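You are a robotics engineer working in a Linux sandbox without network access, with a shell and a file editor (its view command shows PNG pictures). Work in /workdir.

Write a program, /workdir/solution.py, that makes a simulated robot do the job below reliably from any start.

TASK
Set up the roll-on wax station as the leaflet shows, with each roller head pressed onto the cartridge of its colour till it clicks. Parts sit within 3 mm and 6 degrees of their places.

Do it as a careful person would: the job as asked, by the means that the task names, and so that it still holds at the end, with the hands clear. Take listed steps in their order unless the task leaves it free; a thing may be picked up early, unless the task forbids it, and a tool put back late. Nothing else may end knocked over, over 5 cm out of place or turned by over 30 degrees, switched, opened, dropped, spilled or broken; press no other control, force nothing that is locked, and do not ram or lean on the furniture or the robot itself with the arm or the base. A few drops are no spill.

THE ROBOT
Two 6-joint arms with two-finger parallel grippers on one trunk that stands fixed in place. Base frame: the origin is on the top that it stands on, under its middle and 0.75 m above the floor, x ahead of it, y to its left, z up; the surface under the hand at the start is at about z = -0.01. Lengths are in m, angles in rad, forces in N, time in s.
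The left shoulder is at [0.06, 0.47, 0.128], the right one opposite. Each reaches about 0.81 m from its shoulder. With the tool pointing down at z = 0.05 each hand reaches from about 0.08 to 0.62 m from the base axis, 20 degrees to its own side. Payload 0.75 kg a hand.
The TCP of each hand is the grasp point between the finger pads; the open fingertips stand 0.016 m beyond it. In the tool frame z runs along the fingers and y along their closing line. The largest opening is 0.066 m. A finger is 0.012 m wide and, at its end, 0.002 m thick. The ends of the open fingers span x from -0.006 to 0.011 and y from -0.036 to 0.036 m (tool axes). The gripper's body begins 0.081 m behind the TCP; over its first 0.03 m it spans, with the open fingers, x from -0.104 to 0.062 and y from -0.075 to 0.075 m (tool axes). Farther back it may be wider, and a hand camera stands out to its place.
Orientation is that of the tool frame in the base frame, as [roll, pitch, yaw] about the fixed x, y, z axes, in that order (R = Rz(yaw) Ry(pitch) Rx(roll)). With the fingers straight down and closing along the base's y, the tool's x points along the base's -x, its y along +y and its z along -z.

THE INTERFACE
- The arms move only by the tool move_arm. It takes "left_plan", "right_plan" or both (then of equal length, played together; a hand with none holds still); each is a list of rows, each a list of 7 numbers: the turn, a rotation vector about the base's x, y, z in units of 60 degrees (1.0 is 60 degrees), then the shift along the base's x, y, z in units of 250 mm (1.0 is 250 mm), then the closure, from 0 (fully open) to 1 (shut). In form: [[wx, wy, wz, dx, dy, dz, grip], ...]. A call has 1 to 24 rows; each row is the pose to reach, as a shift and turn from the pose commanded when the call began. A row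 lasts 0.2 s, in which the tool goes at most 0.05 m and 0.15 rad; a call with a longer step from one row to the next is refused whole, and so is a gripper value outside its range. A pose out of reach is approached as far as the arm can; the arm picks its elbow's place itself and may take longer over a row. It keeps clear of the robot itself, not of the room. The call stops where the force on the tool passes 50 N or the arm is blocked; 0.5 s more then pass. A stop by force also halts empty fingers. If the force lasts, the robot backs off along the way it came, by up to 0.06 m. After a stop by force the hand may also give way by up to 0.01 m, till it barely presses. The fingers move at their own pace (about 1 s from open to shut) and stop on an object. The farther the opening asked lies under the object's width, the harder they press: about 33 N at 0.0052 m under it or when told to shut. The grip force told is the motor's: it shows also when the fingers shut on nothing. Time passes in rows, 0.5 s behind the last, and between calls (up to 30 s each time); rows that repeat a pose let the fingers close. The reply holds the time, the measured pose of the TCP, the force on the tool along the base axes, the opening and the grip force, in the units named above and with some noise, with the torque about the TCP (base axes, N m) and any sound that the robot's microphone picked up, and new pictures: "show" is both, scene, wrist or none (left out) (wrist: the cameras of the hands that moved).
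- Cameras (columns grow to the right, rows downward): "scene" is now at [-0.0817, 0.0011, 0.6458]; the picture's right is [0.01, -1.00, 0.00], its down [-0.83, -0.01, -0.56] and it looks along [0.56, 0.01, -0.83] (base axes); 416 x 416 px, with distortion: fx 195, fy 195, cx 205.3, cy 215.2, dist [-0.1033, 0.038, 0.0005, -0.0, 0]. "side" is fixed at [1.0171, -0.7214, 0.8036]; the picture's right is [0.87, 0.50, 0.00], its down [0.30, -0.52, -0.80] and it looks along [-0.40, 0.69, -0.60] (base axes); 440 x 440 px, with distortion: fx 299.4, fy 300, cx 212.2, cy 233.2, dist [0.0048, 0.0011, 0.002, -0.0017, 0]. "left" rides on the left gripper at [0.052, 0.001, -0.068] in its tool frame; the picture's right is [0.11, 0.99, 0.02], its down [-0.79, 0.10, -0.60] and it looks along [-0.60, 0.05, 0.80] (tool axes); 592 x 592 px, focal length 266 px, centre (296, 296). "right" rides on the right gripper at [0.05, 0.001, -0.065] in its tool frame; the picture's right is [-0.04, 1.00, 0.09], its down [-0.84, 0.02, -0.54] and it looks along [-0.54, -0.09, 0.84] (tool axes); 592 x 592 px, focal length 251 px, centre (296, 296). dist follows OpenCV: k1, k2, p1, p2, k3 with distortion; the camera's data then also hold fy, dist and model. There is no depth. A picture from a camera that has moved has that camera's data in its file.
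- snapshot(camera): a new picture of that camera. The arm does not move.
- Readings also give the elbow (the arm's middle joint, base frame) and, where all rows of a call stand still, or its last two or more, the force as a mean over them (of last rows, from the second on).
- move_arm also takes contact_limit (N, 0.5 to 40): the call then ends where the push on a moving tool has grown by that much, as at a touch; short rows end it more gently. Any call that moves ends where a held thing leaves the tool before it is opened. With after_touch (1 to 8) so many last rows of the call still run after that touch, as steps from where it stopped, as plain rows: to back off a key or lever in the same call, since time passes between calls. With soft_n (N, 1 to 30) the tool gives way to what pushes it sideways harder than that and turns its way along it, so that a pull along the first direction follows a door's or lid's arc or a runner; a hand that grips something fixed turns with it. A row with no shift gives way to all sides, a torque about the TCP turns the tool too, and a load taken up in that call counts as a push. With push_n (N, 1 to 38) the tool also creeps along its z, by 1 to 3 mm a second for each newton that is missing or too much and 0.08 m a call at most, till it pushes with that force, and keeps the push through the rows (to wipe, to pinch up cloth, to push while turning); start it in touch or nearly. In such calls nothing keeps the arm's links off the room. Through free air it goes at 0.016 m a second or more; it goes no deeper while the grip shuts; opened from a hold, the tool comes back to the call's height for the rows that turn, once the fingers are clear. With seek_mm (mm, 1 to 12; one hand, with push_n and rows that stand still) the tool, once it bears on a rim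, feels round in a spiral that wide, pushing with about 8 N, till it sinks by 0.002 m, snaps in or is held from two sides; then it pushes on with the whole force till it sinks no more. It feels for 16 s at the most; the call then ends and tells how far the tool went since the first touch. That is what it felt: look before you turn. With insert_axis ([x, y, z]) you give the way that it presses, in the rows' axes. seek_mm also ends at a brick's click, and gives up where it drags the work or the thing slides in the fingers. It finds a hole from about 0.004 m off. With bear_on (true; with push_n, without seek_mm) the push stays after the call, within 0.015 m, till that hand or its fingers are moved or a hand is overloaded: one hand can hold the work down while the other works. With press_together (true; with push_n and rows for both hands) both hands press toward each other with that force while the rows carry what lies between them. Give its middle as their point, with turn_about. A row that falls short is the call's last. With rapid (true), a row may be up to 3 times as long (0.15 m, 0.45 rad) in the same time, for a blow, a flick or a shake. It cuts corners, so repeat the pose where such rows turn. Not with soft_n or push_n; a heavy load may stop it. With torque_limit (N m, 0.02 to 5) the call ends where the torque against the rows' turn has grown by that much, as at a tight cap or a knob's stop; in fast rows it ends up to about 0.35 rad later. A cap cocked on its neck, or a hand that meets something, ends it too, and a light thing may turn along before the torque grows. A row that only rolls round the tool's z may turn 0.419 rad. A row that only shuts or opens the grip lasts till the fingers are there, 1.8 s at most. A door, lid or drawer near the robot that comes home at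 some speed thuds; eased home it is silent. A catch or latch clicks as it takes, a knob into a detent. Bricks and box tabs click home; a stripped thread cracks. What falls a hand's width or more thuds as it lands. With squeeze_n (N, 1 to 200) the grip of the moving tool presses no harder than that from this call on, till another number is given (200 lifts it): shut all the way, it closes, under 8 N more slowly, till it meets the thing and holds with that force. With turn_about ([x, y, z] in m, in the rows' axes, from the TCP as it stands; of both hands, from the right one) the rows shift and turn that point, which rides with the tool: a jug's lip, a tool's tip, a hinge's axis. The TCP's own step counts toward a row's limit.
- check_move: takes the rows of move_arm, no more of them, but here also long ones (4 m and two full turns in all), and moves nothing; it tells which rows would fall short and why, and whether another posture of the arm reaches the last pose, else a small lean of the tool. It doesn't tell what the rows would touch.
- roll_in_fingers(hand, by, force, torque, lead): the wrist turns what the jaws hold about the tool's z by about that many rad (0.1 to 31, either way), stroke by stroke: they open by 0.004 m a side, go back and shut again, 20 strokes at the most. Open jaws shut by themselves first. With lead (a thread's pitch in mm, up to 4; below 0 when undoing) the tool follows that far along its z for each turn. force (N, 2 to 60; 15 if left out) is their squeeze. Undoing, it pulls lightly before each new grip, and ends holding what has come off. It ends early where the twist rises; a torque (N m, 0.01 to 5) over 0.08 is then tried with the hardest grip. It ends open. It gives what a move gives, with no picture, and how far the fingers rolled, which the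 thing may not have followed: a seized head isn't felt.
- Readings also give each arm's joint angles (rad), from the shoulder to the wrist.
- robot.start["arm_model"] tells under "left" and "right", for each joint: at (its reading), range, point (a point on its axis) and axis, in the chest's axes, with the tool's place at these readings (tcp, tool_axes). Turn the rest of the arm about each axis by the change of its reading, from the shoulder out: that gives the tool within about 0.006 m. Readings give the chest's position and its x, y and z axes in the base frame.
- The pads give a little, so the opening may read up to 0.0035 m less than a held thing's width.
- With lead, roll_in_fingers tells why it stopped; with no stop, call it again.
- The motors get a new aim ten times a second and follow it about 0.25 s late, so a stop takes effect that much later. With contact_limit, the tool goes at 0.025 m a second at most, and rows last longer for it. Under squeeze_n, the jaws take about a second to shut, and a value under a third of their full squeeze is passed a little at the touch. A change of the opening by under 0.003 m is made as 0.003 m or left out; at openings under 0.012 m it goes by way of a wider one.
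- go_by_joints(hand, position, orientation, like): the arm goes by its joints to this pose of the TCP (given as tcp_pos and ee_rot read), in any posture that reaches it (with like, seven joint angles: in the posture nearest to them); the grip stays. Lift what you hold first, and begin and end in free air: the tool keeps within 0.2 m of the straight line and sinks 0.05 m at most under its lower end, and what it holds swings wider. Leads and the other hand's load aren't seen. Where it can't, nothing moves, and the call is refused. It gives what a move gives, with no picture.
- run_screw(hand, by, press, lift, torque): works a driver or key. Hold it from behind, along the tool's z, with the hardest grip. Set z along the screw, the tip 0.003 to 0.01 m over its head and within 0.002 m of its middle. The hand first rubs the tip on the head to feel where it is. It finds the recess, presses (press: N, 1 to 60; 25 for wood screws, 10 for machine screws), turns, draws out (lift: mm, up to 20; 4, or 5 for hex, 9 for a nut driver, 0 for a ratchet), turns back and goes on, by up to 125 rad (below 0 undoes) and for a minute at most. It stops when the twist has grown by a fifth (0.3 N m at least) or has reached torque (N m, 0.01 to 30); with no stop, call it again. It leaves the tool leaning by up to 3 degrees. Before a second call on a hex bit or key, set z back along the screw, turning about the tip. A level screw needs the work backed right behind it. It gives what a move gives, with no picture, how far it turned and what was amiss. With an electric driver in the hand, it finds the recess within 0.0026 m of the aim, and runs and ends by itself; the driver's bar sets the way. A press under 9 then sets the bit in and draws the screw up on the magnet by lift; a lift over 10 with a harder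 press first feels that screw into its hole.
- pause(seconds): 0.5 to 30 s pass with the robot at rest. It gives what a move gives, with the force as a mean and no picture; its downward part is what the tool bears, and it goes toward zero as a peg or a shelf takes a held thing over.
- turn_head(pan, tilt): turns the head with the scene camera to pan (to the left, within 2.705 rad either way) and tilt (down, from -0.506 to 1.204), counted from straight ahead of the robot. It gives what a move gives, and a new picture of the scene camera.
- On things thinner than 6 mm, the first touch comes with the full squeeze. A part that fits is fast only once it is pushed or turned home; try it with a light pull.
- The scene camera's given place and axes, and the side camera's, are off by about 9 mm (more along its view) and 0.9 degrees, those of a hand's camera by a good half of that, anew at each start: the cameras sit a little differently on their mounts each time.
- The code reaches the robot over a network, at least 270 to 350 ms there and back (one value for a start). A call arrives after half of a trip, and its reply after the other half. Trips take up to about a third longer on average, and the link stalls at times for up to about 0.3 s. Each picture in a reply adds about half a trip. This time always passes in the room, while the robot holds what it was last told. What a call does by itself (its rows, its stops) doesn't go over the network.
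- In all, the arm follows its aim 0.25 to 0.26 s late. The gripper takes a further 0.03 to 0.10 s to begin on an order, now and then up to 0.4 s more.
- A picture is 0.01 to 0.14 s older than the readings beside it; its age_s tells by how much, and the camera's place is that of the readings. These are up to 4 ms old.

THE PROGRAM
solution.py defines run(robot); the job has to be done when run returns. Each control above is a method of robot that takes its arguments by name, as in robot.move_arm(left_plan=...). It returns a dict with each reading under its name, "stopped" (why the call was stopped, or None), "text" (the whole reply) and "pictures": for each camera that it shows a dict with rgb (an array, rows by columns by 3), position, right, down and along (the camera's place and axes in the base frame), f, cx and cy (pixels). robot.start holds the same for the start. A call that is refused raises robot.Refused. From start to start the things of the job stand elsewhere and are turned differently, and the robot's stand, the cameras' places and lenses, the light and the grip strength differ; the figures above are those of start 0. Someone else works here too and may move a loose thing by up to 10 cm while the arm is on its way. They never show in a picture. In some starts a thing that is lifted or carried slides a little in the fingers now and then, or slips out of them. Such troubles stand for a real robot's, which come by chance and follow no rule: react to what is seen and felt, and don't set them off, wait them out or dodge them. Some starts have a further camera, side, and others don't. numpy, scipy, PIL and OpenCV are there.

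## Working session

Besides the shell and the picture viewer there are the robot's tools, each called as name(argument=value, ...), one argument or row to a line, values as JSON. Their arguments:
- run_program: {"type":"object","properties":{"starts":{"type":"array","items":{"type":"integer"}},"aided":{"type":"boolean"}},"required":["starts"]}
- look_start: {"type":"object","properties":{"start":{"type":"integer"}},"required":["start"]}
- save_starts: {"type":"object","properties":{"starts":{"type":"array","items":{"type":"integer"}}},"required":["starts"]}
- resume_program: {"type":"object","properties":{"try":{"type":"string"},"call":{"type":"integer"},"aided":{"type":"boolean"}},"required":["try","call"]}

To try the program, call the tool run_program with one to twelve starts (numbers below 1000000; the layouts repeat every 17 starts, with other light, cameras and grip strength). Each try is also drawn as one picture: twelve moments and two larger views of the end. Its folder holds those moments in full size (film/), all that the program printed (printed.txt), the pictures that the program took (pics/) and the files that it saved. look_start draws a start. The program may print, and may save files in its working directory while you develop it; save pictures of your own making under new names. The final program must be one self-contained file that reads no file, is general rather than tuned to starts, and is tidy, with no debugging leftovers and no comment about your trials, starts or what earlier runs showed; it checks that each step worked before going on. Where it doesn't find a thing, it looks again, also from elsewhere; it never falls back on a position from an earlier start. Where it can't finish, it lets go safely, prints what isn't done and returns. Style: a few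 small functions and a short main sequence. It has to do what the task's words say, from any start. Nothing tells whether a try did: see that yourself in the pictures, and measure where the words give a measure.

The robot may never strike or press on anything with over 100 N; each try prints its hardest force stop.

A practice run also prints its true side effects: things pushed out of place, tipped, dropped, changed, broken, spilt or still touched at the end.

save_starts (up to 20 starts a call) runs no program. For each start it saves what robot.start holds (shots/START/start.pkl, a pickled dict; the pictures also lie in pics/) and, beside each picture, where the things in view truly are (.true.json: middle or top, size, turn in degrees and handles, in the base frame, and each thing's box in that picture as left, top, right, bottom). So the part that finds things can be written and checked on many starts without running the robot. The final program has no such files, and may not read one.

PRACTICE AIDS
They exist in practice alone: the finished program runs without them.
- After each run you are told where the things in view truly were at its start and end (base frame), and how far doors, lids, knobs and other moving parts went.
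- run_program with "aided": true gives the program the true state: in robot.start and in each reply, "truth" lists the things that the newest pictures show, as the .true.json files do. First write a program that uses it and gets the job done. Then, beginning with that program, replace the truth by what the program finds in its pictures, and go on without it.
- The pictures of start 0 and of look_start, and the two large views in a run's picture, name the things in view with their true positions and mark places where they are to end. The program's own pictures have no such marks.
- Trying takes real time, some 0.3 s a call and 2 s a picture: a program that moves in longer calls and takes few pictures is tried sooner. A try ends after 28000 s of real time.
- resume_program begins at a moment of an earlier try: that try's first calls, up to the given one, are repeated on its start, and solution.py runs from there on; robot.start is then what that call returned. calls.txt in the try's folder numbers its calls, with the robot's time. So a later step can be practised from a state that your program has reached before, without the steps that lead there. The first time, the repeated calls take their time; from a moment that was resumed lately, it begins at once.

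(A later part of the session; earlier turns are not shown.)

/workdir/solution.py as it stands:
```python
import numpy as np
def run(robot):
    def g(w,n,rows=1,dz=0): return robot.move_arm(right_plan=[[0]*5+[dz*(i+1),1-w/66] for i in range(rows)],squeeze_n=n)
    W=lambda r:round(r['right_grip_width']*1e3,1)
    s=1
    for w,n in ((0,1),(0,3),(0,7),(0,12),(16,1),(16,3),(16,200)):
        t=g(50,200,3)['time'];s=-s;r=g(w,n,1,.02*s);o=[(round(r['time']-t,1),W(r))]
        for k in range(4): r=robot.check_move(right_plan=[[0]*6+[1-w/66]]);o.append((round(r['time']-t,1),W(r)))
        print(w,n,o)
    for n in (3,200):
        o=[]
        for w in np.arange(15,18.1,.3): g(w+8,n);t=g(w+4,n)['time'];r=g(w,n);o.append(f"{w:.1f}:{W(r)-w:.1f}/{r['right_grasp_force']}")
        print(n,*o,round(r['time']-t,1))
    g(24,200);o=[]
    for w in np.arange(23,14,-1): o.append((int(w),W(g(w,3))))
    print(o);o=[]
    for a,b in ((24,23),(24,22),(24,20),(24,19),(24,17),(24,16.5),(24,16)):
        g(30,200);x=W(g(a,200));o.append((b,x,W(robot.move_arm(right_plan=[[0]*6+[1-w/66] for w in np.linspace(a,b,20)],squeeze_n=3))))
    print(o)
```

```bash
cd /workdir && cat src/f_scene.py src/g_plan.py
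```

```text
# ---------------------------------------------------------------- finding the things

HEAD_OF = {"yellow": "wide head", "pink": "medium head", "green": "narrow head"}
ENOUGH = 0.58        # the share of its outline that proves a part to be there
BOARD, VOXEL, JOLT = 7.5 * MM, 3.75 * MM, np.repeat([3 * MM, 4 * DEG], 3)
AREA = np.array([[0.02, -0.66], [0.76, 0.66]])
DIRECTIONS = np.float32([(turn(Z * yaw * DEG) @ turn(Y * tilt * DEG))[:3, 2] for tilt, yaws in (
    (0, [0]), (90, range(0, 180, 15)), (45, range(0, 360, 45))) for yaw in yaws])
ROBOT = [block((130, 110), -20, 700, at=(-15, 0))] + [
    block((foot, foot), z0, z1, (top, top), (60, y))
    for y in (-470, 470) for foot, z0, z1, top in ((204, -20, 12, 204), (195, 12, 50, 130), (130, 50, 150, 110))]

BEYOND_TABLE = [block((600, 1200), -200, 180, at=(x, 450)) for x in (-915, 915)] + [
    block((2400, 600), -200, 180, at=(0, 690))]


class Part:
    def __init__(self, model, scale, colour=None):
        self.kind, self.colour, self.scale = model.split()[-1], colour, scale
        self.name = f"{colour} {self.kind}" if colour else self.kind
        self.shape, self.fitting = Shape(model, scale), FITTINGS.get(self.kind)
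        self.pose = self.last_seen = self.holder = self.place = None
        self.fitted, self.pressed, self.setbacks = False, False, []        # setbacks: the moves that failed

    def allow_for_dent(self, thickness):
        """The carton stays as thin as it has been pressed."""
        full = np.ptp(MODELS["carton"][0][0][0][:, 1]) * self.scale
        if 0.6 * full < thickness < self.shape.size[1] - 0.4 * MM:
            self.shape = Shape("carton", self.scale * np.array([1, thickness / full, 1]))
            grips.cache_clear()
            LOG("DENT", thickness / MM, full / MM)  #DEV

    def at(self, x, y, z):
        """The pose of a point of the part's drawing."""
        return self.pose @ shift(np.array([x, y, z]) * MM * self.scale - self.shape.middle)

    def home(self):
        place = self.place if self.holder.kind == "dock" else (0, 0)
        return self.holder.at(*place, self.fitting.rest) @ shift(self.shape.middle)

    def depth(self):
        return self.fitting.depth * MM * self.scale

    def off_home(self, pose):
        """How far beside and above its place the part's foot is at this pose, and how far it leans."""
        pose = shift(self.shape.middle) @ inv(self.home()) @ pose @ shift(-self.shape.middle)
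        return norm(pose[:2, 3]), pose[2, 3], np.arccos(min(pose[2, 2], 1))

    def needs_press(self):
        """Whether the part stands straight in a tight seat, so that it only has to be pressed home."""
        aside, height, lean = self.off_home(self.pose)
        deep = height < self.depth() - 0.01
        return (self.kind in PRESSED_AT and (deep or not self.pressed) and aside < (5 if deep else 1.5) * MM
                and height < self.depth() + 1 * MM and lean < 4 * DEG)

    def rests_on(self, other):
        return self.fitted and (self.holder is other or self.holder.rests_on(other))

    def lose(self, pose):
        self.pose, self.last_seen, self.fitted = None, pose, False

    def solids(self):
        return [] if self.pose is None else [faces(apply(self.pose, c)) for c in self.shape.blocks]


def edge_volume(views, colour, grid):
    """For each voxel and each of the DIRECTIONS: in what share of the views an edge runs there."""
    votes, counts = np.zeros((*grid.shape[:3], len(DIRECTIONS)), np.uint16), np.full(grid.shape[:3], 2, np.uint16)
    for view in views:
        free = cv2.resize(np.float32(view.free), view.rgb.shape[1::-1])[..., None]
        image = np.dstack([view.edges(colour) * free, free])
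        for layer, vote, count in zip(grid, votes, counts):
            planes = cv2.remap(image, view.pixels(layer), None, cv2.INTER_NEAREST)
            seen = (planes[..., 3] > 0.5) & (norm(layer - view.eye, axis=-1) > 0.09)
            lit = seen & (planes[..., 0] != 0)
            normals = planes[lit, :3]
            along = norm(normals, axis=1, keepdims=True) - 3 * abs(normals @ DIRECTIONS.T)
            vote[lit] += np.uint16(255 * np.maximum(along, 0))
            count += seen
    votes //= counts[..., None]
    volume = np.uint8(votes)
    return volume - np.minimum(volume, uniform_filter(volume, (7, 7, 7, 1)))


def lattice(area, heights):
    return np.stack(np.meshgrid(*(np.arange(*ends, VOXEL) for ends in area.T), heights, indexing="ij"), -1)


def find_dock(views):
    """The purple dock, and with it the scale of the kit."""
    plane = lattice(AREA, [0.03])[:, :, 0]
    seen = np.array([view.shows(plane) for view in views])
    purple = (seen * [view.sample(plane, view.tinted("purple")) for view in views]).sum(0) / (seen.sum(0) + 2)
    patches = np.uint8(purple > 0.5 * cv2.blur(purple, (25, 25)).max())
    outlines = cv2.findContours(patches, cv2.RETR_EXTERNAL, cv2.CHAIN_APPROX_SIMPLE)[0]
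    if not outlines:
        raise Trouble("the dock is not in sight")
    a, b, c, _ = cv2.boxPoints(cv2.minAreaRect(max(outlines, key=cv2.contourArea)))[:, ::-1] * VOXEL + AREA[0]
    length = max(a - b, c - b, key=norm)
    pose, scale = frame([*(a + c) / 2, 0.02], Z, [*length * -np.sign(length[1]), 0]), 0.96
    for step, reaches in ((0.03, (12, 12, 8, 4, 2)), (0.012, (3, 2)), (0.005, (2, 1)), (0.002, (1, 1))):
        trials = [(s, *fit(Shape("dock", s), pose, views, (), reaches)) for s in scale + step * np.arange(-2, 3)]
        scale, pose, found, count = max(trials, key=lambda t: t[2].sum() / t[3].sum())
    if found.sum() < 0.4 * count.sum():
        raise Trouble("the purple thing in sight does not look like the dock")
    dock = Part("dock", scale)
    dock.pose = pose
    return dock


def bay_colours(dock, views):
    """The colour that belongs in each bay, from the dots in front of the bays."""
    dots = np.array([[dock.at(x + dx, -44, 40)[:3, 3] for dx in (-2, 0, 2)] for x, _ in BAYS])
    votes = {colour: sum((view.shows(dots) & (view.sample(dots, view.tinted(colour)) > 0)).sum(1) for view in views)
             for colour in HEAD_OF}
    LOG("dots", votes)  #DEV
    return max(itertools.permutations(HEAD_OF), key=lambda order: sum(votes[c][i] for i, c in enumerate(order)))


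def find_leaflet(views, matches, table):
    """A wedge round the leaflet, from the printed features that rise above the table behind the dock."""
    poses, rays = sight_lines(views, matches)
    eyes, rays = poses[..., :3, 3], unit(rays)
    normal, span = np.cross(*rays), eyes[1] - eyes[0]
    points = eyes[0] + rays[0] * (dot(np.cross(span, rays[1]), normal) / (dot(normal, normal) + 1e-12))[:, None]
    points = apply(inv(table), points[(norm(normal, axis=1) > 0.1) & (abs(dot(span, unit(normal))) < 2 * MM)])
    points = points[(abs(points - [0, 0.25, 0.18]) < [0.5, 0.13, 0.16]).all(1)]
    if len(points) < 20:
        raise Trouble("the leaflet is not in sight")
    a, b, c = random.choice(points, (3, 200))
    normals = unit(np.cross(b - a, c - a))
    near = (abs(points @ normals.T - dot(a, normals)) < 3 * MM) & (abs(normals[:, 1]) > 0.5)
    on = points[near[:, near.sum(0).argmax()]]
    skew, lean, foot = np.linalg.lstsq(np.c_[on[:, 0], on[:, 2], np.ones(len(on))], on[:, 1])[0]
    left, right = np.percentile(on[:, 0], [0.5, 99.5])
    height, middle = on[:, 2].max() + 0.02, (left + right) / 2
    width = max(right - left, 0.84 - (right - left)) / MM
    stand = table @ frame([middle, foot + skew * middle + lean * height, 0], Z, [1, skew, 0])
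    return apply(stand, block((width, 2 * abs(lean) * height / MM + 10), 0, height / MM, (width, 10)))


def resting_turns(kind):
    """The ways a part can stand or lie on a flat top, then those in which it can lean on something."""
    leans = [(0, 0), (90, 0), (0, 90), (109 if kind == "head" else 180, 0)]
    level = [turn(Z * yaw * DEG) @ turn(X * a * DEG) @ turn(Y * b * DEG)
             for a, b in leans + [(11, 0), (0, 10)] for yaw in range(0, 360 if a % 180 or b else 180, 9)]
    tipped = [turn(Z * yaw * DEG) @ turn(X * tilt * DEG) @ turn(Z * spin * DEG) for tilt in range(12, 130, 12)
              for spin in range(0, 180, 30 if tilt < 30 else 15) for yaw in range(0, 360, 12)]
    return level, tipped


def guesses(shape, turns, volume, grid, per_place, supports):
    """Poses, turned in one of these ways, at which a shape matches a volume of edge evidence; best first.
    Without supports it rests on the table or the board; with them, it is next to one at any height."""
    if supports:
        gaps = np.array([clearance(layer, supports, 0.07) for layer in grid])
        around = uniform_filter(np.float32(volume.max(3)) ** 3, round(shape.size.max() / VOXEL) + 2)
        around *= (gaps > shape.size.min() / 2 - VOXEL) & (gaps < shape.size.max() / 2 + VOXEL)
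        seeds = np.argwhere(around > np.quantile(around, 0.94))
    else:
        seeds = np.argwhere(cv2.dilate(volume[:, :, 4:].max((2, 3)), np.ones((13, 13))) > 35)
        seeds = np.vstack([np.c_[seeds, np.full(len(seeds), level)] for level in (0, 2)])
    padded = np.pad(np.ascontiguousarray(volume.T), [(0, 0)] + [(18, 18)] * 3)
    strides, found, given = np.array(padded.strides[::-1]), [], []
    surface, starts = shape.points + shape.radius * unit(shape.face_a + shape.face_b), (seeds + 18) @ strides[:3]
    for R in turns if len(seeds) else ():
        rest = R if supports else shift(-Z * apply(R, shape.corners)[:, 2].min()) @ R
        cells = np.c_[np.round(apply(rest, surface) / VOXEL), abs(apply(R, shape.along) @ DIRECTIONS.T).argmax(1)]
        in_sight = np.maximum(shape.face_a @ R[2, :3], shape.face_b @ R[2, :3]) > -0.3
        cells, best = cells[in_sight].astype(int) @ strides, np.arange(len(seeds))
        for some, keep in ((cells[::1 + len(cells) // 25], 400), (cells, 20)):
            scores = padded.take(starts[best] + some[:, None]).sum(0) / len(some) ** 0.5
            top = np.argpartition(-scores, min(keep, len(best) - 1))[:keep]
            best, scores = best[top], scores[top]
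        found += [(shift(grid[tuple(seed)]) @ rest, score) for score, seed in zip(scores, seeds[best])]
    for T, _ in best_first(found):
        near = [P for P in given if norm(T[:3, 3] - P[:3, 3]) < 0.025]
        alike = (norm(T[:3, 3] - P[:3, 3]) < 0.01 and min(T[:3, 2] @ P[:3, 2], abs(T[:3, 0] @ P[:3, 0])) > 0.93
                 for P in near)
        if len(near) < per_place and not any(alike):
            given.append(T)
            yield T


def best_first(fits):
    return sorted(fits, key=lambda pose_and_share: -pose_and_share[1])


def open_end_down(shape, pose, views, solids):
    """A cover's pose with its foot at the open end, which looks less milky than the sides next to it."""
    options = np.array([turn(Y * quarter * np.pi / 2) for quarter in range(4)])
    borders = 1.0 * (shape.face_a @ options[:, :3, 2].T < -0.9) - (shape.face_b @ options[:, :3, 2].T < -0.9)
    pairs, steps, count = apply(pose, shape.points - np.array([shape.face_b, shape.face_a]) * 6 * MM), 0, 10
    for view in views:
        ray = unit(shape.points - apply(inv(pose), view.eye))
        a, b = dot(ray, shape.face_a), dot(ray, shape.face_b)
        seen = ((a * b > 0) & (np.minimum(abs(a), abs(b)) > 0.3) & view.shows(pairs).all(0)
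                & ~hidden(pairs[0], view.eye[None], solids) & (norm(view.eye - pose[:3, 3]) < 0.45))
        milky = view.sample(pairs, cv2.blur(view.rgb, (3, 3))) @ [-0.9, 0.05, 1.05]
        steps, count = steps + np.clip(milky[0] - milky[1], -10, 10) * seen @ borders, count + seen @ abs(borders)
    return pose @ options[np.argmin(steps / count - 2 * (pose @ options)[:, 2, 2])]


class Scene:
    """What is known of the things on the table."""

    def __init__(self, arms, views, matches):
        self.arms, self.dock, self.stale = arms, find_dock(views), False
        scale = self.dock.scale
        board = self.dock.at(0, 0, 0)
        self.table = board @ shift(-Z * BOARD)
        self.tops = [apply(self.table, block((3000, 3000), -200, 0)), apply(board, block((840, 300), -50, 0) * scale)]
        self.racks = [apply(board, block(size, 0, 14, at=at) * scale)
                      for size, at in (((262, 44), (273, 70)), ((96, 40), (-349, -60)))]
        self.leaflet = find_leaflet(views, matches, self.table)
        self.fixtures = ROBOT + self.racks + [self.leaflet] + [apply(self.table, c) for c in BEYOND_TABLE]
        self.parts = ([Part(model, scale, colour) for colour, head in HEAD_OF.items() for model in ("cartridge", head)]
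                      + [Part(model, scale) for model in ["warmer"] * 3 + ["carton"] + ["cover"] * 3])

    def standing(self, but=None):
        return [part for part in [self.dock] + self.parts if part.pose is not None and part is not but]

    def blocks(self, but=None):
        return self.fixtures + [apply(part.pose, c) for part in self.standing(but) for c in part.shape.blocks]

    def obstacles(self, but):
        return np.float32([faces(c) for c in self.tops + self.blocks(but)] + [faces(self.leaflet) - [0, 0, 0, 0.008]])

    def opaque(self, but):
        held = [apply(arm.load(), c) for arm in self.arms if arm.held not in (None, but) for c in arm.held.shape.blocks]
        return ([faces(c) for c in self.racks + [self.leaflet] + held]
                + [solid for part in self.standing(but) if part.kind != "cover" for solid in part.solids()])

    def fit(self, part, pose, views, **options):
        """Fit a part in the nearest views that show it: its pose, and what share of its outline is there."""
        solids, corners = self.opaque(part), apply(pose, part.shape.corners)
        near = sorted(views, key=lambda view: norm(view.eye - pose[:3, 3]) / (0.05 + view.shows(corners).mean()))
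        pose, found, count = fit(part.shape, pose, near[:10], solids, **options)
        sunken = clearance(apply(pose, part.shape.corners), [faces(top) for top in self.tops]).min() < -4 * MM
        return pose, 0 if sunken else found.sum() / (count.sum() + 20)

    def search(self, views, near=None):
        """Look for the parts whose places are not known: all over the table, or near a point and at any height."""
        area = AREA if near is None else np.clip(near[:2] + [[-0.22], [0.22]], *AREA)
        grid = lattice(area, self.table[2, 3] + np.arange(0, 0.122 if near is None else 0.23, VOXEL))
        for colour, group in itertools.groupby([p for p in self.parts if p.pose is None], lambda p: p.colour):
            volume = edge_volume(views, colour, grid)
            lit = volume.max(3) > 10
            for _, alike in itertools.groupby(group, lambda p: p.kind):
                volume[lit] *= np.hstack([clearance(some, [faces(c) for c in self.blocks()], 5 * MM) > 4 * MM
                                          for some in np.array_split(grid[lit], 20)])[:, None]
                self.volume = volume  #DEV
                self.assign(list(alike), views, volume, grid, near is not None)

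    def assign(self, parts, views, volume, grid, any_height):
< truncated lines 258-275 >
        """Whether nothing else is where the part's middle would be; a cover may be round a head."""
        others = [other for other in self.standing() if {part.kind, other.kind} != {"cover", "head"}]
        solids = [faces(c) for c in self.fixtures] + [s for p in others for s in p.solids()]
        return clearance(pose[:3, 3], solids) > 6 * MM

    def identify(self, part, guess, views):
        pose, share = self.fit(part, guess, views)
        if part.kind == "cover" and share > 0.3:
            pose = open_end_down(part.shape, pose, views, self.opaque(part))
        if part.kind == "carton" and pose[2, 2] < 0:
            pose = pose @ turn(X * np.pi)
        return self.fit(part, pose, views) if share > 0.3 else (pose, share)


# ---------------------------------------------------------------- planning

HAND = [block((58, 150), -115, -81, at=(-4, 0)), block((50, 44), -140, -82, at=(-83, 0)),
        block((26, 20), -95, -64, at=(51, 0)), block((70, 56), -200, -115)]
LIMBS = {1: fill(block((110, 90), 150, 335, at=(35, 0)), 0.05), 2: fill(block((60, 80), -25, 325), 0.04)}
PINCH, TIPS = np.array([2, 0, 10]) * MM, np.array([[-5, 0, 16], [10, 0, 16]]) * MM
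SLACK, BACK_OFF, LIFT = 0.016, 0.06, 0.05
SHOULDER_ZONES = np.float32([faces(block((290, 290), 0, 120, at=(60, y))) for y in (-470, 470)])
DETOUR = 2          # cost of putting a part down on its way
Grip = namedtuple("Grip", "tool width opening cost")        # tool: the tool's pose in the part's frame
Move = namedtuple("Move", "arm grip target cost")


@functools.cache
def hand_points(opening):
    gaps = [0.007, 0.015] * 2 + [0.018] * len(HAND)
    return np.vstack([fill(c, gap) for c, gap in zip(fingers(min(opening, FULLY_OPEN)) + HAND, gaps)])


def room(arm, q, on_tool, solids):
    """The clearance of an arm, and of points that ride on its tool, at each row of joint angles."""
    frames = arm.base() @ chain(q)
    return np.min([clearance(points @ frames[i, :, :3, :3].swapaxes(1, 2) + frames[i, :, None, :3, 3], solids).min(1)
                   for i, points in [*LIMBS.items(), (5, on_tool)]], 0)


@functools.cache
def grips(part):
    """All the ways to hold a part: by its broad faces or its narrow ones, with the hand at any angle."""
    found, solids, heights = [], [faces(c) for c in part.shape.blocks], part.fitting.holds
    for height, shy, axis, angle in itertools.product(heights, (0, 3.5), (Y, -Y, X, -X), np.arange(0, 360, 6) * DEG):
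        along, width = turn(axis * angle)[:3, 2], abs(axis) @ part.shape.size
        tool = frame(-along * shy * MM, along, np.cross(axis, along)) @ shift(-PINCH)
        tool[2, 3] += height * MM * part.scale - part.shape.middle[2] - apply(tool, TIPS)[:, 2].min()
        if (width < FULLY_OPEN + 0.5 * MM and (not shy or axis[0] and part.colour)
                and clearance(apply(tool, hand_points(width + SLACK)), solids).min() > -0.5 * MM):
            cost = 2 * abs(axis[0]) + heights.index(height) + 0.3 * shy
            found.append(Grip(tool, width, min(width + SLACK, FULLY_OPEN), cost))
    return found


def odd_grips(part):
    """Random grips for a part in a tight spot: shallow, off its middle, askew, or with little slack."""
    found, solids, body = [], [faces(c) for c in part.shape.blocks], part.shape.blocks[0]
    for axis in random.choice([Y, -Y, X, -X], 15000):
        along, width = turn(axis * random.uniform(0, 2 * np.pi))[:3, 2], abs(axis) @ part.shape.size
        pinch = random.uniform(body.min(0) + 5 * MM, body.max(0) - 5 * MM) * (1 - abs(axis))
        askew = random.uniform(-1, 1, 3) * [40, 0, 15] * random.random() * DEG
        tool = frame(pinch, along, np.cross(axis, along)) @ turn(askew) @ shift(Y * random.normal(0, 2 * MM) - PINCH)
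        opening = min(round(width + random.uniform(0.007, 0.02) + 0.02 * norm(askew), 3), FULLY_OPEN)
        if width < FULLY_OPEN + 0.5 * MM and (part.pose @ tool)[2, 2] < -0.4:
            gap = clearance(apply(tool, hand_points(opening)), solids).min()
            if gap > min(1 * MM, (opening - width) / 2 - 1.5 * MM):
                found.append(Grip(tool, width, opening, 6 * norm(askew) + 6 * MM / (gap + 2 * MM)))
    return found


def grip_costs(arm, options, pose, solids, lift=LIFT):
    """For each grip, how awkward it is for the arm to take or leave a part at a pose; inf if it cannot."""
    tools = pose @ np.array([grip.tool for grip in options])
    stops = [tools @ shift(-Z * BACK_OFF * s) for s in (0, 0.4, 1)] + [shift(Z * lift * s) @ tools for s in (0.4, 1)]
    q, costs = arm.joints(np.stack(stops, 1)), np.full(len(tools), np.inf)
    for i in np.flatnonzero(in_range(q).all(1) & (tools[:, 2, 2] < -0.4) & (np.ptp(q, axis=1).max(1) < 1.5)):
        gap = room(arm, q[i], hand_points(options[i].opening), solids).min()
        if gap > 1 * MM:
            strain = 0.05 / (0.05 + np.minimum(q[i] - LOWEST, HIGHEST - q[i]).min()) + 0.2 / (q[i, :, 2].min() - 0.35)
            lever = norm(apply(tools[i], PINCH)[:2] - pose[:2, 3])
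            costs[i] = options[i].cost + 4 * (1 + tools[i, 2, 2]) + 6 * MM / (gap + MM) + strain + lever / 0.04
    return costs


def fitting_costs(arm, part, home, solids):
    """Like grip_costs, for the part's place: held by its broad faces, with the camera looking down its side."""
    apt = [grip.width == part.shape.size[1] and abs(apply(grip.tool, arm.camera)[0]) > part.shape.size[0] / 2 + 0.016
           and grip.tool[2, 2] < -0.6 for grip in grips(part)]
    return grip_costs(arm, grips(part), home, solids, part.fitting.hover * MM) + np.where(apt, 0, np.inf)


def cheapest(part, takes, leaves):
    """The best move, from the costs of taking {arm: costs} and of leaving [(arm, target, costs)]."""
    moves = [Move(arm, grips(part)[np.argmin(takes[arm] + costs)], target, np.min(takes[arm] + costs))
             for arm, target, costs in leaves]
    return min(moves, key=lambda move: move.cost)


def leans(part):
    """How a part may be tipped when it is let go: upright, nearly so if it rocks back, or on a side."""
    return np.array([0 * X, 19 * X, 109 * X] if part.kind == "head" else [0 * X, 90 * X, 90 * Y]) * DEG


def rocked(part, pose):
    """Where a part comes to stand that is let go on an edge of its foot."""
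    if not 0.9 < pose[2, 2] < 0.99:
        return pose
    edge = apply(pose, -np.sign(pose[2, :3]) * [0, 1, 1] * part.shape.size / 2)
    return swung(pose[:3, 2], Z, edge) @ pose


def free_spots(scene, part, lean):
    """Poses with this lean in which the part could be put down well clear of everything."""
    others, body = np.float32([faces(c) for c in scene.blocks(part)]), fill(part.shape.blocks[0], 0.015)
    draws = np.random.default_rng(len(part.setbacks)).uniform([-0.38, -0.24, 0, 0], [0.38, 0.13, 2, 2], (8000, 4))
    for *spot, yaw, way_round in draws:
        rest = turn(Z * np.pi * yaw) @ turn(lean) @ turn(Z * np.pi * int(way_round))
        corners = apply(rest, part.shape.corners)
        beyond = (abs(corners[:, :2] + spot) - np.array([0.42, 0.15]) * part.scale).max(1)
        if beyond.max() < -0.01 or beyond.min() > 0.01:
            pose = scene.table @ shift([*spot, BOARD * (beyond[0] < 0) - corners[:, 2].min()]) @ rest
            roomy = all(norm(pose[:2, 3] - shoulder[:2]) > ELBOW_ROOM for shoulder in SHOULDERS.values())
            if roomy and pose[0, 3] > 0.13 and clearance(apply(pose, body), others).min() > 0.02:
                yield pose


def taking_costs(arm, part, options, solids):
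    """Like grip_costs, where the part is now; grips like those that have failed cost more."""
    costs, tools = grip_costs(arm, options, part.pose, solids), np.array([grip.tool for grip in options])
    costs[np.argsort(costs)[150:]] = np.inf
    for i in np.flatnonzero(costs < np.inf):
        if arm.cramped([part.pose @ tools[i] @ shift(-Z * back) for back in (BACK_OFF, 0)]):
            costs[i] = np.inf
    return costs + sum(3 * np.exp(-10 * norm(tools - move.grip.tool, axis=(1, 2)) ** 2)
                       for move in part.setbacks if move.arm is arm)


def takes_and_fits(scene, part):
    """The costs of taking a part where it is, and of fitting it in its place either way round."""
    solids, homes = scene.obstacles(part), [part.home(), part.home() @ turn(Z * np.pi)]
    return ({arm: taking_costs(arm, part, grips(part), solids) for arm in scene.arms},
            [(arm, home, fitting_costs(arm, part, home, solids)) for arm in scene.arms for home in homes])


def direct_move(scene, part):
    return cheapest(part, *takes_and_fits(scene, part))


def plan_move(scene, part):
    """The next move for a part: straight to its place if that is handy, else to a better spot on the table."""
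    def costs_at(pose):
        return {arm: grip_costs(arm, grips(part), pose, np.vstack([solids, SHOULDER_ZONES])) for arm in scene.arms}

    solids, (takes, fits) = scene.obstacles(part), takes_and_fits(scene, part)
    best = direct = cheapest(part, takes, fits)
    least = min(costs.min() for _, _, costs in fits) + min(costs.min() for costs in takes.values())
    if direct.cost > least + DETOUR + 1:
        ways, leaves = leans(part)[:1 if part.pose[2, 2] > 0.9 else None], fits
        spots = [(T, costs_at(T), costs_at(rocked(part, T)))
                 for lean in ways for T in itertools.islice(free_spots(scene, part, lean), 40 if lean[1] else 120)]
        for _ in ways:
            onward = [DETOUR + (T is not rocked(part, T)) + cheapest(part, again, leaves).cost for T, _, again in spots]
            leaves = fits + [(arm, T, there[arm] + cost) for (T, there, _), cost in zip(spots, onward) for arm in there]
        best = cheapest(part, takes, leaves)
    return (best, best.cost == direct.cost) if best.cost < np.inf else (plan_rescue(scene, part), False)


def plan_rescue(scene, part):
    """A move that only gets a part out of a tight spot, to be put down wherever its grip allows."""
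    options, solids = grips(part) + odd_grips(part), scene.obstacles(part)
    takes = {arm: taking_costs(arm, part, options, solids) for arm in scene.arms}
    arm = min(takes, key=lambda arm: takes[arm].min())
    if takes[arm].min() == np.inf:
        raise Trouble("neither hand can get at it")
    return Move(arm, options[takes[arm].argmin()], None, takes[arm].min())


def plan_press(scene, part):
    """An arm, and a tool pose in the part's frame at which its fingertips bear on the part from above."""
    (height, opening), solids = np.multiply(PRESSED_AT[part.kind], MM * part.scale), scene.obstacles(part)
    for lean, arm, yaw in itertools.product((0, 12, -12, 24, -24), scene.arms, (0, np.pi)):
        downward = turn(Z * yaw) @ turn(Y * (180 + lean) * DEG)
        tool = shift(Z * height - part.shape.middle) @ downward @ shift(-TIPS.mean(0))
        q = arm.joints(np.array([shift(Z * z) @ part.pose @ tool for z in (LIFT, 0, -part.off_home(part.pose)[1])]))
        if in_range(q).all() and room(arm, q, hand_points(opening), solids).min() > 1 * MM:
            return arm, tool, opening
    raise Trouble("neither hand can press on it")


def riding(arm):
    """Points of the hand and of what it holds, in the tool frame."""
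    if not arm.held:
        return hand_points(arm.opening)
    return np.vstack([hand_points(arm.width)] + [apply(arm.in_hand, fill(c, 0.012)) for c in arm.held.shape.blocks])


def plan_retreat(scene, arm):
    """A pose in free air: straight up with a part in the hand and straight back without, as far as the arm can."""
    tool, options = arm.tool(), []
    for way in (Z if arm.held else -tool[:3, 2], unit(Z + (SHOULDERS[arm.side] - tool[:3, 3]) * [1, 1, 0])):
        tools = np.array([shift(way * length) @ tool for length in np.arange(0, 0.13, 0.01)])
        q = arm.joints(tools)
        gaps = room(arm, q[:1 + np.cumprod(in_range(q[1:], 0.1)).sum()], riding(arm), scene.obstacles(None))
        options.append((min(gaps.max(), 0.01), tools[np.minimum(gaps, 0.03).argmax()]))
    return max(options, key=lambda pair: pair[0])[1]


def plan_put_down(scene, arm):
    """A free spot for the part in the hand, upright if the grip allows."""
    solids = np.vstack([scene.obstacles(None), SHOULDER_ZONES])
    for lean in [*leans(arm.held), Y * np.pi / 2, X * np.pi]:
        for spot in itertools.islice(free_spots(scene, arm.held, lean), random.integers(100), None):
            q = arm.joints(np.array([spot, shift(Z * LIFT) @ spot]) @ inv(arm.in_hand))
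            if in_range(q).all() and room(arm, q, hand_points(arm.width + SLACK), solids).min() > 0:
                return spot
    raise Trouble("there is no spot to put it down")


def plan_way(scene, arm, goal):
    """A curve in joint space from where the arm is to the goal that keeps clear of everything."""
    on_tool, solids, start, s = riding(arm), scene.obstacles(None), arm.goal, np.linspace(0, 1, 50)
    if not (in_range(goal, 0.1) and room(arm, goal[None], on_tool, solids)[0] > 0):
        raise Trouble(f"the {arm.side} arm cannot get there")
    for attempt in range(800):
        size, ramp = min(attempt / 60, 1), s * (0.06 if attempt < 400 else 0.02)
        knots = np.linspace(start, goal, 4)
        knots[1:3] += size * (random.normal(0, 0.25, (2, 6)) - np.outer(random.random(2), [0, 0.8, 0.3, 0, -0.6, 0]))
        knots[1:3] += min(attempt, 1) * np.outer(random.random(2) * [-1, 1], goal - start) / 3
        way = BPoly(knots[:, None], [0, 1])
        q = way(s)
        if in_range(q[3:], 0.11).all():
            gaps = room(arm, q, on_tool, solids)
            if (gaps > np.minimum(0.025, np.minimum(gaps[0] + ramp, gaps[-1] + ramp[::-1])) - 2 * MM).all():
                return way
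    raise Trouble(f"there is no clear way for the {arm.side} arm")


def plan_look(scene, arm, point, earlier, distance):
    """Joint angles for a close look at a point, from another side than the earlier views."""
    tilts = Rotation.from_rotvec(random.normal(0, 0.45, (600, 3)) * [1, 1, 0])
    turns = tilts * Rotation.from_rotvec(np.outer(random.uniform(-np.pi, np.pi, 600), Z))
    tools = np.tile(shift(point), (600, 1, 1))
    tools[:, :3, :3] = turns.as_matrix() * [-1, 1, -1]
    tools[:, :3, 3] -= dot(tools[:, :3, :3], random.uniform([0, 0, distance], [0.03, 0, distance + 0.06], (600, 1, 3)))
    q, eyes = arm.joints(tools), tools[:, :3, :3] @ arm.camera + tools[:, :3, 3]
    alike = sum(np.exp(6 * (unit(eyes - point) @ unit(view.eye - point) - 1)) for view in earlier)
    blocked = hidden(eyes, point + 0.04 * unit(eyes - point), scene.opaque(None))
    costs = 4 * alike + 0.5 * abs(q - arm.goal).max(1) + 8 * norm(eyes - point, axis=1) + 3 * blocked
    solids = np.vstack([scene.obstacles(None), SHOULDER_ZONES])
    apt = in_range(q) & (tools[:, 2, 3] > 0.135) & (norm(tools[:, :2, 3] - SHOULDERS[arm.side][:2], axis=1) > 0.18)
    for i in np.argsort(costs):
        if apt[i] and room(arm, q[i:i + 1], hand_points(arm.opening), solids)[0] > 0.03:
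            return q[i]
    raise Trouble(f"the {arm.side} hand cannot get a look at it")
```

```bash
cd /workdir && cat dev/lib.py dev/rep.py dev/ed.py; ls runs | tail -12; cat runs/026_start36/calls.txt | head -5
```

```text
import glob as _g, sys, pickle, time, copy
sys.path.insert(0,'/workdir/dev')
for _f in sorted(_g.glob('/workdir/src/*.py')): exec(compile(open(_f).read(),_f,'exec'))
np.set_printoptions(precision=2,suppress=True,linewidth=200)
U=np.array([MM]*3+[DEG]*3)
Arm.__getstate__=lambda s:{k:({a:b for a,b in v.items() if a!='pictures'} if k=='reply' else v) for k,v in s.__dict__.items() if k!='robot'}
def dump(o,f): pickle.dump(o,open(f,'wb'))
def load(f): return pickle.load(open(f,'rb'))
import os
MOCK=[];LIMIT=[7,2400];PICS=[];CLOCK=[None]
def LOG(*a,pic=None):
    t=max(x.reply['time'] for x in CLOCK[0]) if CLOCK[0] else 0
    if str(a[0]).startswith('TROUBLE'): LIMIT[0]-=1
    if LIMIT[0]<0 or t>LIMIT[1]: LIMIT[:]=99,1e9;raise RuntimeError(f'dev limit {a}')
    if pic and not MOCK: PICS.append(0);a+=(f'#{len(PICS)-1}',);os.makedirs('ov',exist_ok=True);cv2.imwrite(f'ov/{len(PICS)-1}.jpg',overlay(*pic))
    with np.printoptions(precision=2,suppress=True,linewidth=300,formatter={'float_kind':lambda x:f'{x:.2f}'.rstrip('0').rstrip('.') if abs(x)<1 else f'{x:.1f}'}):
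        print(f'{t:.0f}',*a,file=open('log.txt','a'))
def cached(robot):
    s=int(os.getcwd().split('start')[1].split('_')[0]);sc=load(sorted(_g.glob(f'/workdir/runs/*_start{s}/scene.pkl'))[0]);CLOCK[0]=sc.arms;fix(sc)
    for a in sc.arms: e=a.errors;a.__init__(robot,a.side);a.errors=e;a.jump(station(a,PARK))
    return s,sc
def overlay(view,part,pose,k=2):
    im=cv2.resize(view.rgb[...,::-1],None,fx=k,fy=k,interpolation=cv2.INTER_CUBIC)
    for a in (view.pixels(outline(part.shape,pose,[view],[])[1])+.5)*k-.5: cv2.circle(im,tuple((a*16).astype(int)),20,(0,0,255),-1,cv2.LINE_AA,4)
    return im
def FOOT(arm,part,T): f=shift(-part.shape.middle);return difference(np.eye(4),inv(T@f)@arm.load()@f)/U
def HEARD(arm):
    x=[l for l in arm.reply['text'].split('\n') if l and not l.startswith(('time','left_','right_','chest','head pan')) and 'joints allow' not in l]
    if x: LOG('HEARD',*x)
def STIFF(arm):
    if arm.held.kind!='head' or MOCK: return ()
    q=arm.angles();F=chain(q);tau=torques(F,F[5,:3,3],arm.read('wrist_force'))+F[range(6),:3,AXES]@arm.read('moment')
    d=solve_joints(inv(shift(SHOULDERS[arm.side]))@arm.aim)-q-lag(q,np.zeros(6));return ('|',-tau[1:5],(d*STIFFNESS)[1:5])
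def KEEP(n,scene,views,*more):
    if not MOCK: scene.volume=None;dump((scene,views,*more),f'{n}_{max(a.reply["time"] for a in scene.arms):.0f}.pkl')
def fix(sc):
    sc.stale=False
    for p in sc.parts+[sc.dock]: p.last_seen=p.holder=p.place=None;p.setbacks=[];p.fitted=p.pressed=False;p.fitting=FITTINGS.get(p.kind)
MOUNTS=[]
def STATE(scene,steps):
    if not MOCK: scene.volume=None;os.makedirs('st',exist_ok=True);dump((scene,steps),f'st/{max(a.reply["time"] for a in scene.arms):.1f}.pkl')
TRUTH=[None]
_ask=Arm.ask
def ask(s,c,**k):
    r=_ask(s,c,**k)
    if c=='snapshot': TRUTH[0]=r.get('truth')
    return r
Arm.ask=ask
def INHAND(scene,arm,view):
    if MOCK: return
    extra=view is None;view=view or View(arm);os.makedirs('ih',exist_ok=True);n=len(os.listdir('ih'));v=copy.copy(view);v.arm=None
    dump(dict(view=v,name=arm.held.name,kind=arm.held.kind,colour=arm.held.colour,shape=arm.held.shape,scale=arm.held.scale,in_hand=arm.in_hand,solids=scene.opaque(arm.held),truth=TRUTH[0],extra=extra,where=sys._getframe(1+(not extra)).f_code.co_name,t=arm.reply['time'],width=arm.width),f'ih/{n:03d}.pkl')

def _ss(s,d): s.__dict__.update(d);s.__dict__.setdefault('contrast',2 if len(s.blocks)==1 and .45<s.size[1]/s.size[2]<.6 else 6)
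Shape.__setstate__=_ss
def ANNOUNCE(part,move,direct):
    T=part.pose if move.target is None else move.target
    LOG("=====", part.name, move.arm.side, "direct" if direct else f"relay {'RESCUE' if move.target is None else ''}{T[:2, 3]} lean {np.arccos(T[2, 2]) / DEG:.0f}", f"cost {move.cost:.1f} width {move.grip.width:.3f} tilt", np.arccos(-np.array([part.pose, T])[:, 2, :3] @ move.grip.tool[:3, 2]) / DEG)
def upgrade(sc):
    for p in sc.parts+[sc.dock]: p.fitting=FITTINGS.get(p.kind);p.__dict__.setdefault('pressed',False)
    for a in sc.arms: a.__dict__.setdefault('camera',np.array([.051,0,-.067]))
Grip.__new__.__defaults__=(0,)
def TRACE(e):
    import traceback
    return e if isinstance(e,Trouble) else 'UNEXPECTED '+traceback.format_exc(-3)
def upgrade(sc):
    for p in sc.parts+[sc.dock]: p.fitting=FITTINGS.get(p.kind);p.__dict__.setdefault('pressed',False)
    for a in sc.arms:
        a.droop=0
        if getattr(a,'camera',None) is None: a.camera=np.array([.051,0,-.067])
    sc.fixtures = ROBOT + sc.racks + [sc.leaflet] + [apply(sc.table, c) for c in BEYOND_TABLE]
def cached(robot):
    s=int(os.getcwd().split('start')[1].split('_')[0]);sc,steps=load(min(_g.glob(sorted(_g.glob(f'/workdir/runs/*_start{s}/survey.pkl'))[-1][:-10]+'st/*'),key=lambda f:float(f.split('/')[-1][:-4])));CLOCK[0]=sc.arms;upgrade(sc)
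    for a in sc.arms: k=a.errors,a.mounts,a.camera;a.__init__(robot,a.side);a.errors,a.mounts,a.camera=k;a.jump(station(a,PARK))
    return sc,steps
def resumed(robot,run):
    s=int(os.getcwd().split('start')[1].split('_')[0]);sc,steps=load(min(_g.glob(f'/workdir/runs/{run}_start{s}/st/*'),key=lambda f:abs(float(f.split('/')[-1][:-4])-robot.start['time'])));CLOCK[0]=sc.arms;upgrade(sc)
    for a in sc.arms: a.robot=robot;a.reply=robot.start
    return sc,steps
import sys,glob,re
for d in sorted(glob.glob(f'/workdir/runs/{sys.argv[1]}*/log.txt')):
    o=[];taps=0;L=open(d).read().split('\n')
    for k,l in enumerate(L):
        w=l.split()
        if len(w)<2: continue
        if w[1]=='found': o.append(l.split('found')[1].replace(', ',' '))
        elif w[1]=='=====': n=re.split(' (left|right) ',l.split('===== ')[1]);o.append(f"| {n[0].split()[-1][:4]}{n[1][0].upper()}"+('*' if 'relay' in l else ''));taps=0;f=''
        elif w[1]=='TAP': taps+=1
        elif w[1]=='push': f=w[2]
        elif w[1]=='IN': o.append(f't{taps}f{f}z{l.split("[")[1].split()[2]}')
        elif w[1] in('TROUBLE','STOP','SEARCH','REVIEW') or w[1]=='HEARD' and 'snap' not in l: o.append('\n    '+l[:150]+'\n   ')
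        elif w[1]=='CRASH': o.append('\n'+'\n'.join(x[:140] for x in L[k:] if x.strip() and '^^' not in x and ('dev limit' not in L[-3] or x==L[-3])))
    print(d.split('/')[-2],' '.join(o).replace('\n    \n','\n'))
def sub(f,*pairs):
    p=[x for x in __import__('glob').glob(f'/workdir/src/{f}*.py')][0];s=open(p).read()
    for a,b in zip(pairs[::2],pairs[1::2]):
        if isinstance(a,tuple):
            i=s.index(a[0]);j=s.index(a[1],i+1) if a[1] else len(s);s=s[:i]+b+s[j:]
        else:
            assert s.count(a)==1,(s.count(a),a);s=s.replace(a,b)
    open(p,'w').write(s)
021_start45
021_start46
022_start41
023_start41
024_start41
025_start39
026_start36
026_start39
026_start40
026_start41
026_start43
027_start36
1 2.0 s go_by_joints
2 4.4 s go_by_joints
3 7.9 s move_arm
4 8.2 s snapshot
5 13.4 s move_arm
```

```bash
cd /workdir && cp solution.py dev/probe_grip.py && cp dev/devsol.py solution.py && cp -r src src_028 && cat solution.py; df -h /workdir | tail -1; free -m
```

```text
import sys,traceback; sys.path.insert(0,'/workdir/dev')
import lib
def run(robot):
    try: lib.run(robot)
    except Exception: lib.LIMIT[:]=99,1e9;lib.LOG('CRASH',traceback.format_exc(-3));print('dev abort')
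/dev/vda        252G  7.9G   74G  10% /
               total        used        free      shared  buff/cache   available
Mem:            3984         320        3620          13         274        3664
Swap:              0           0           0
```

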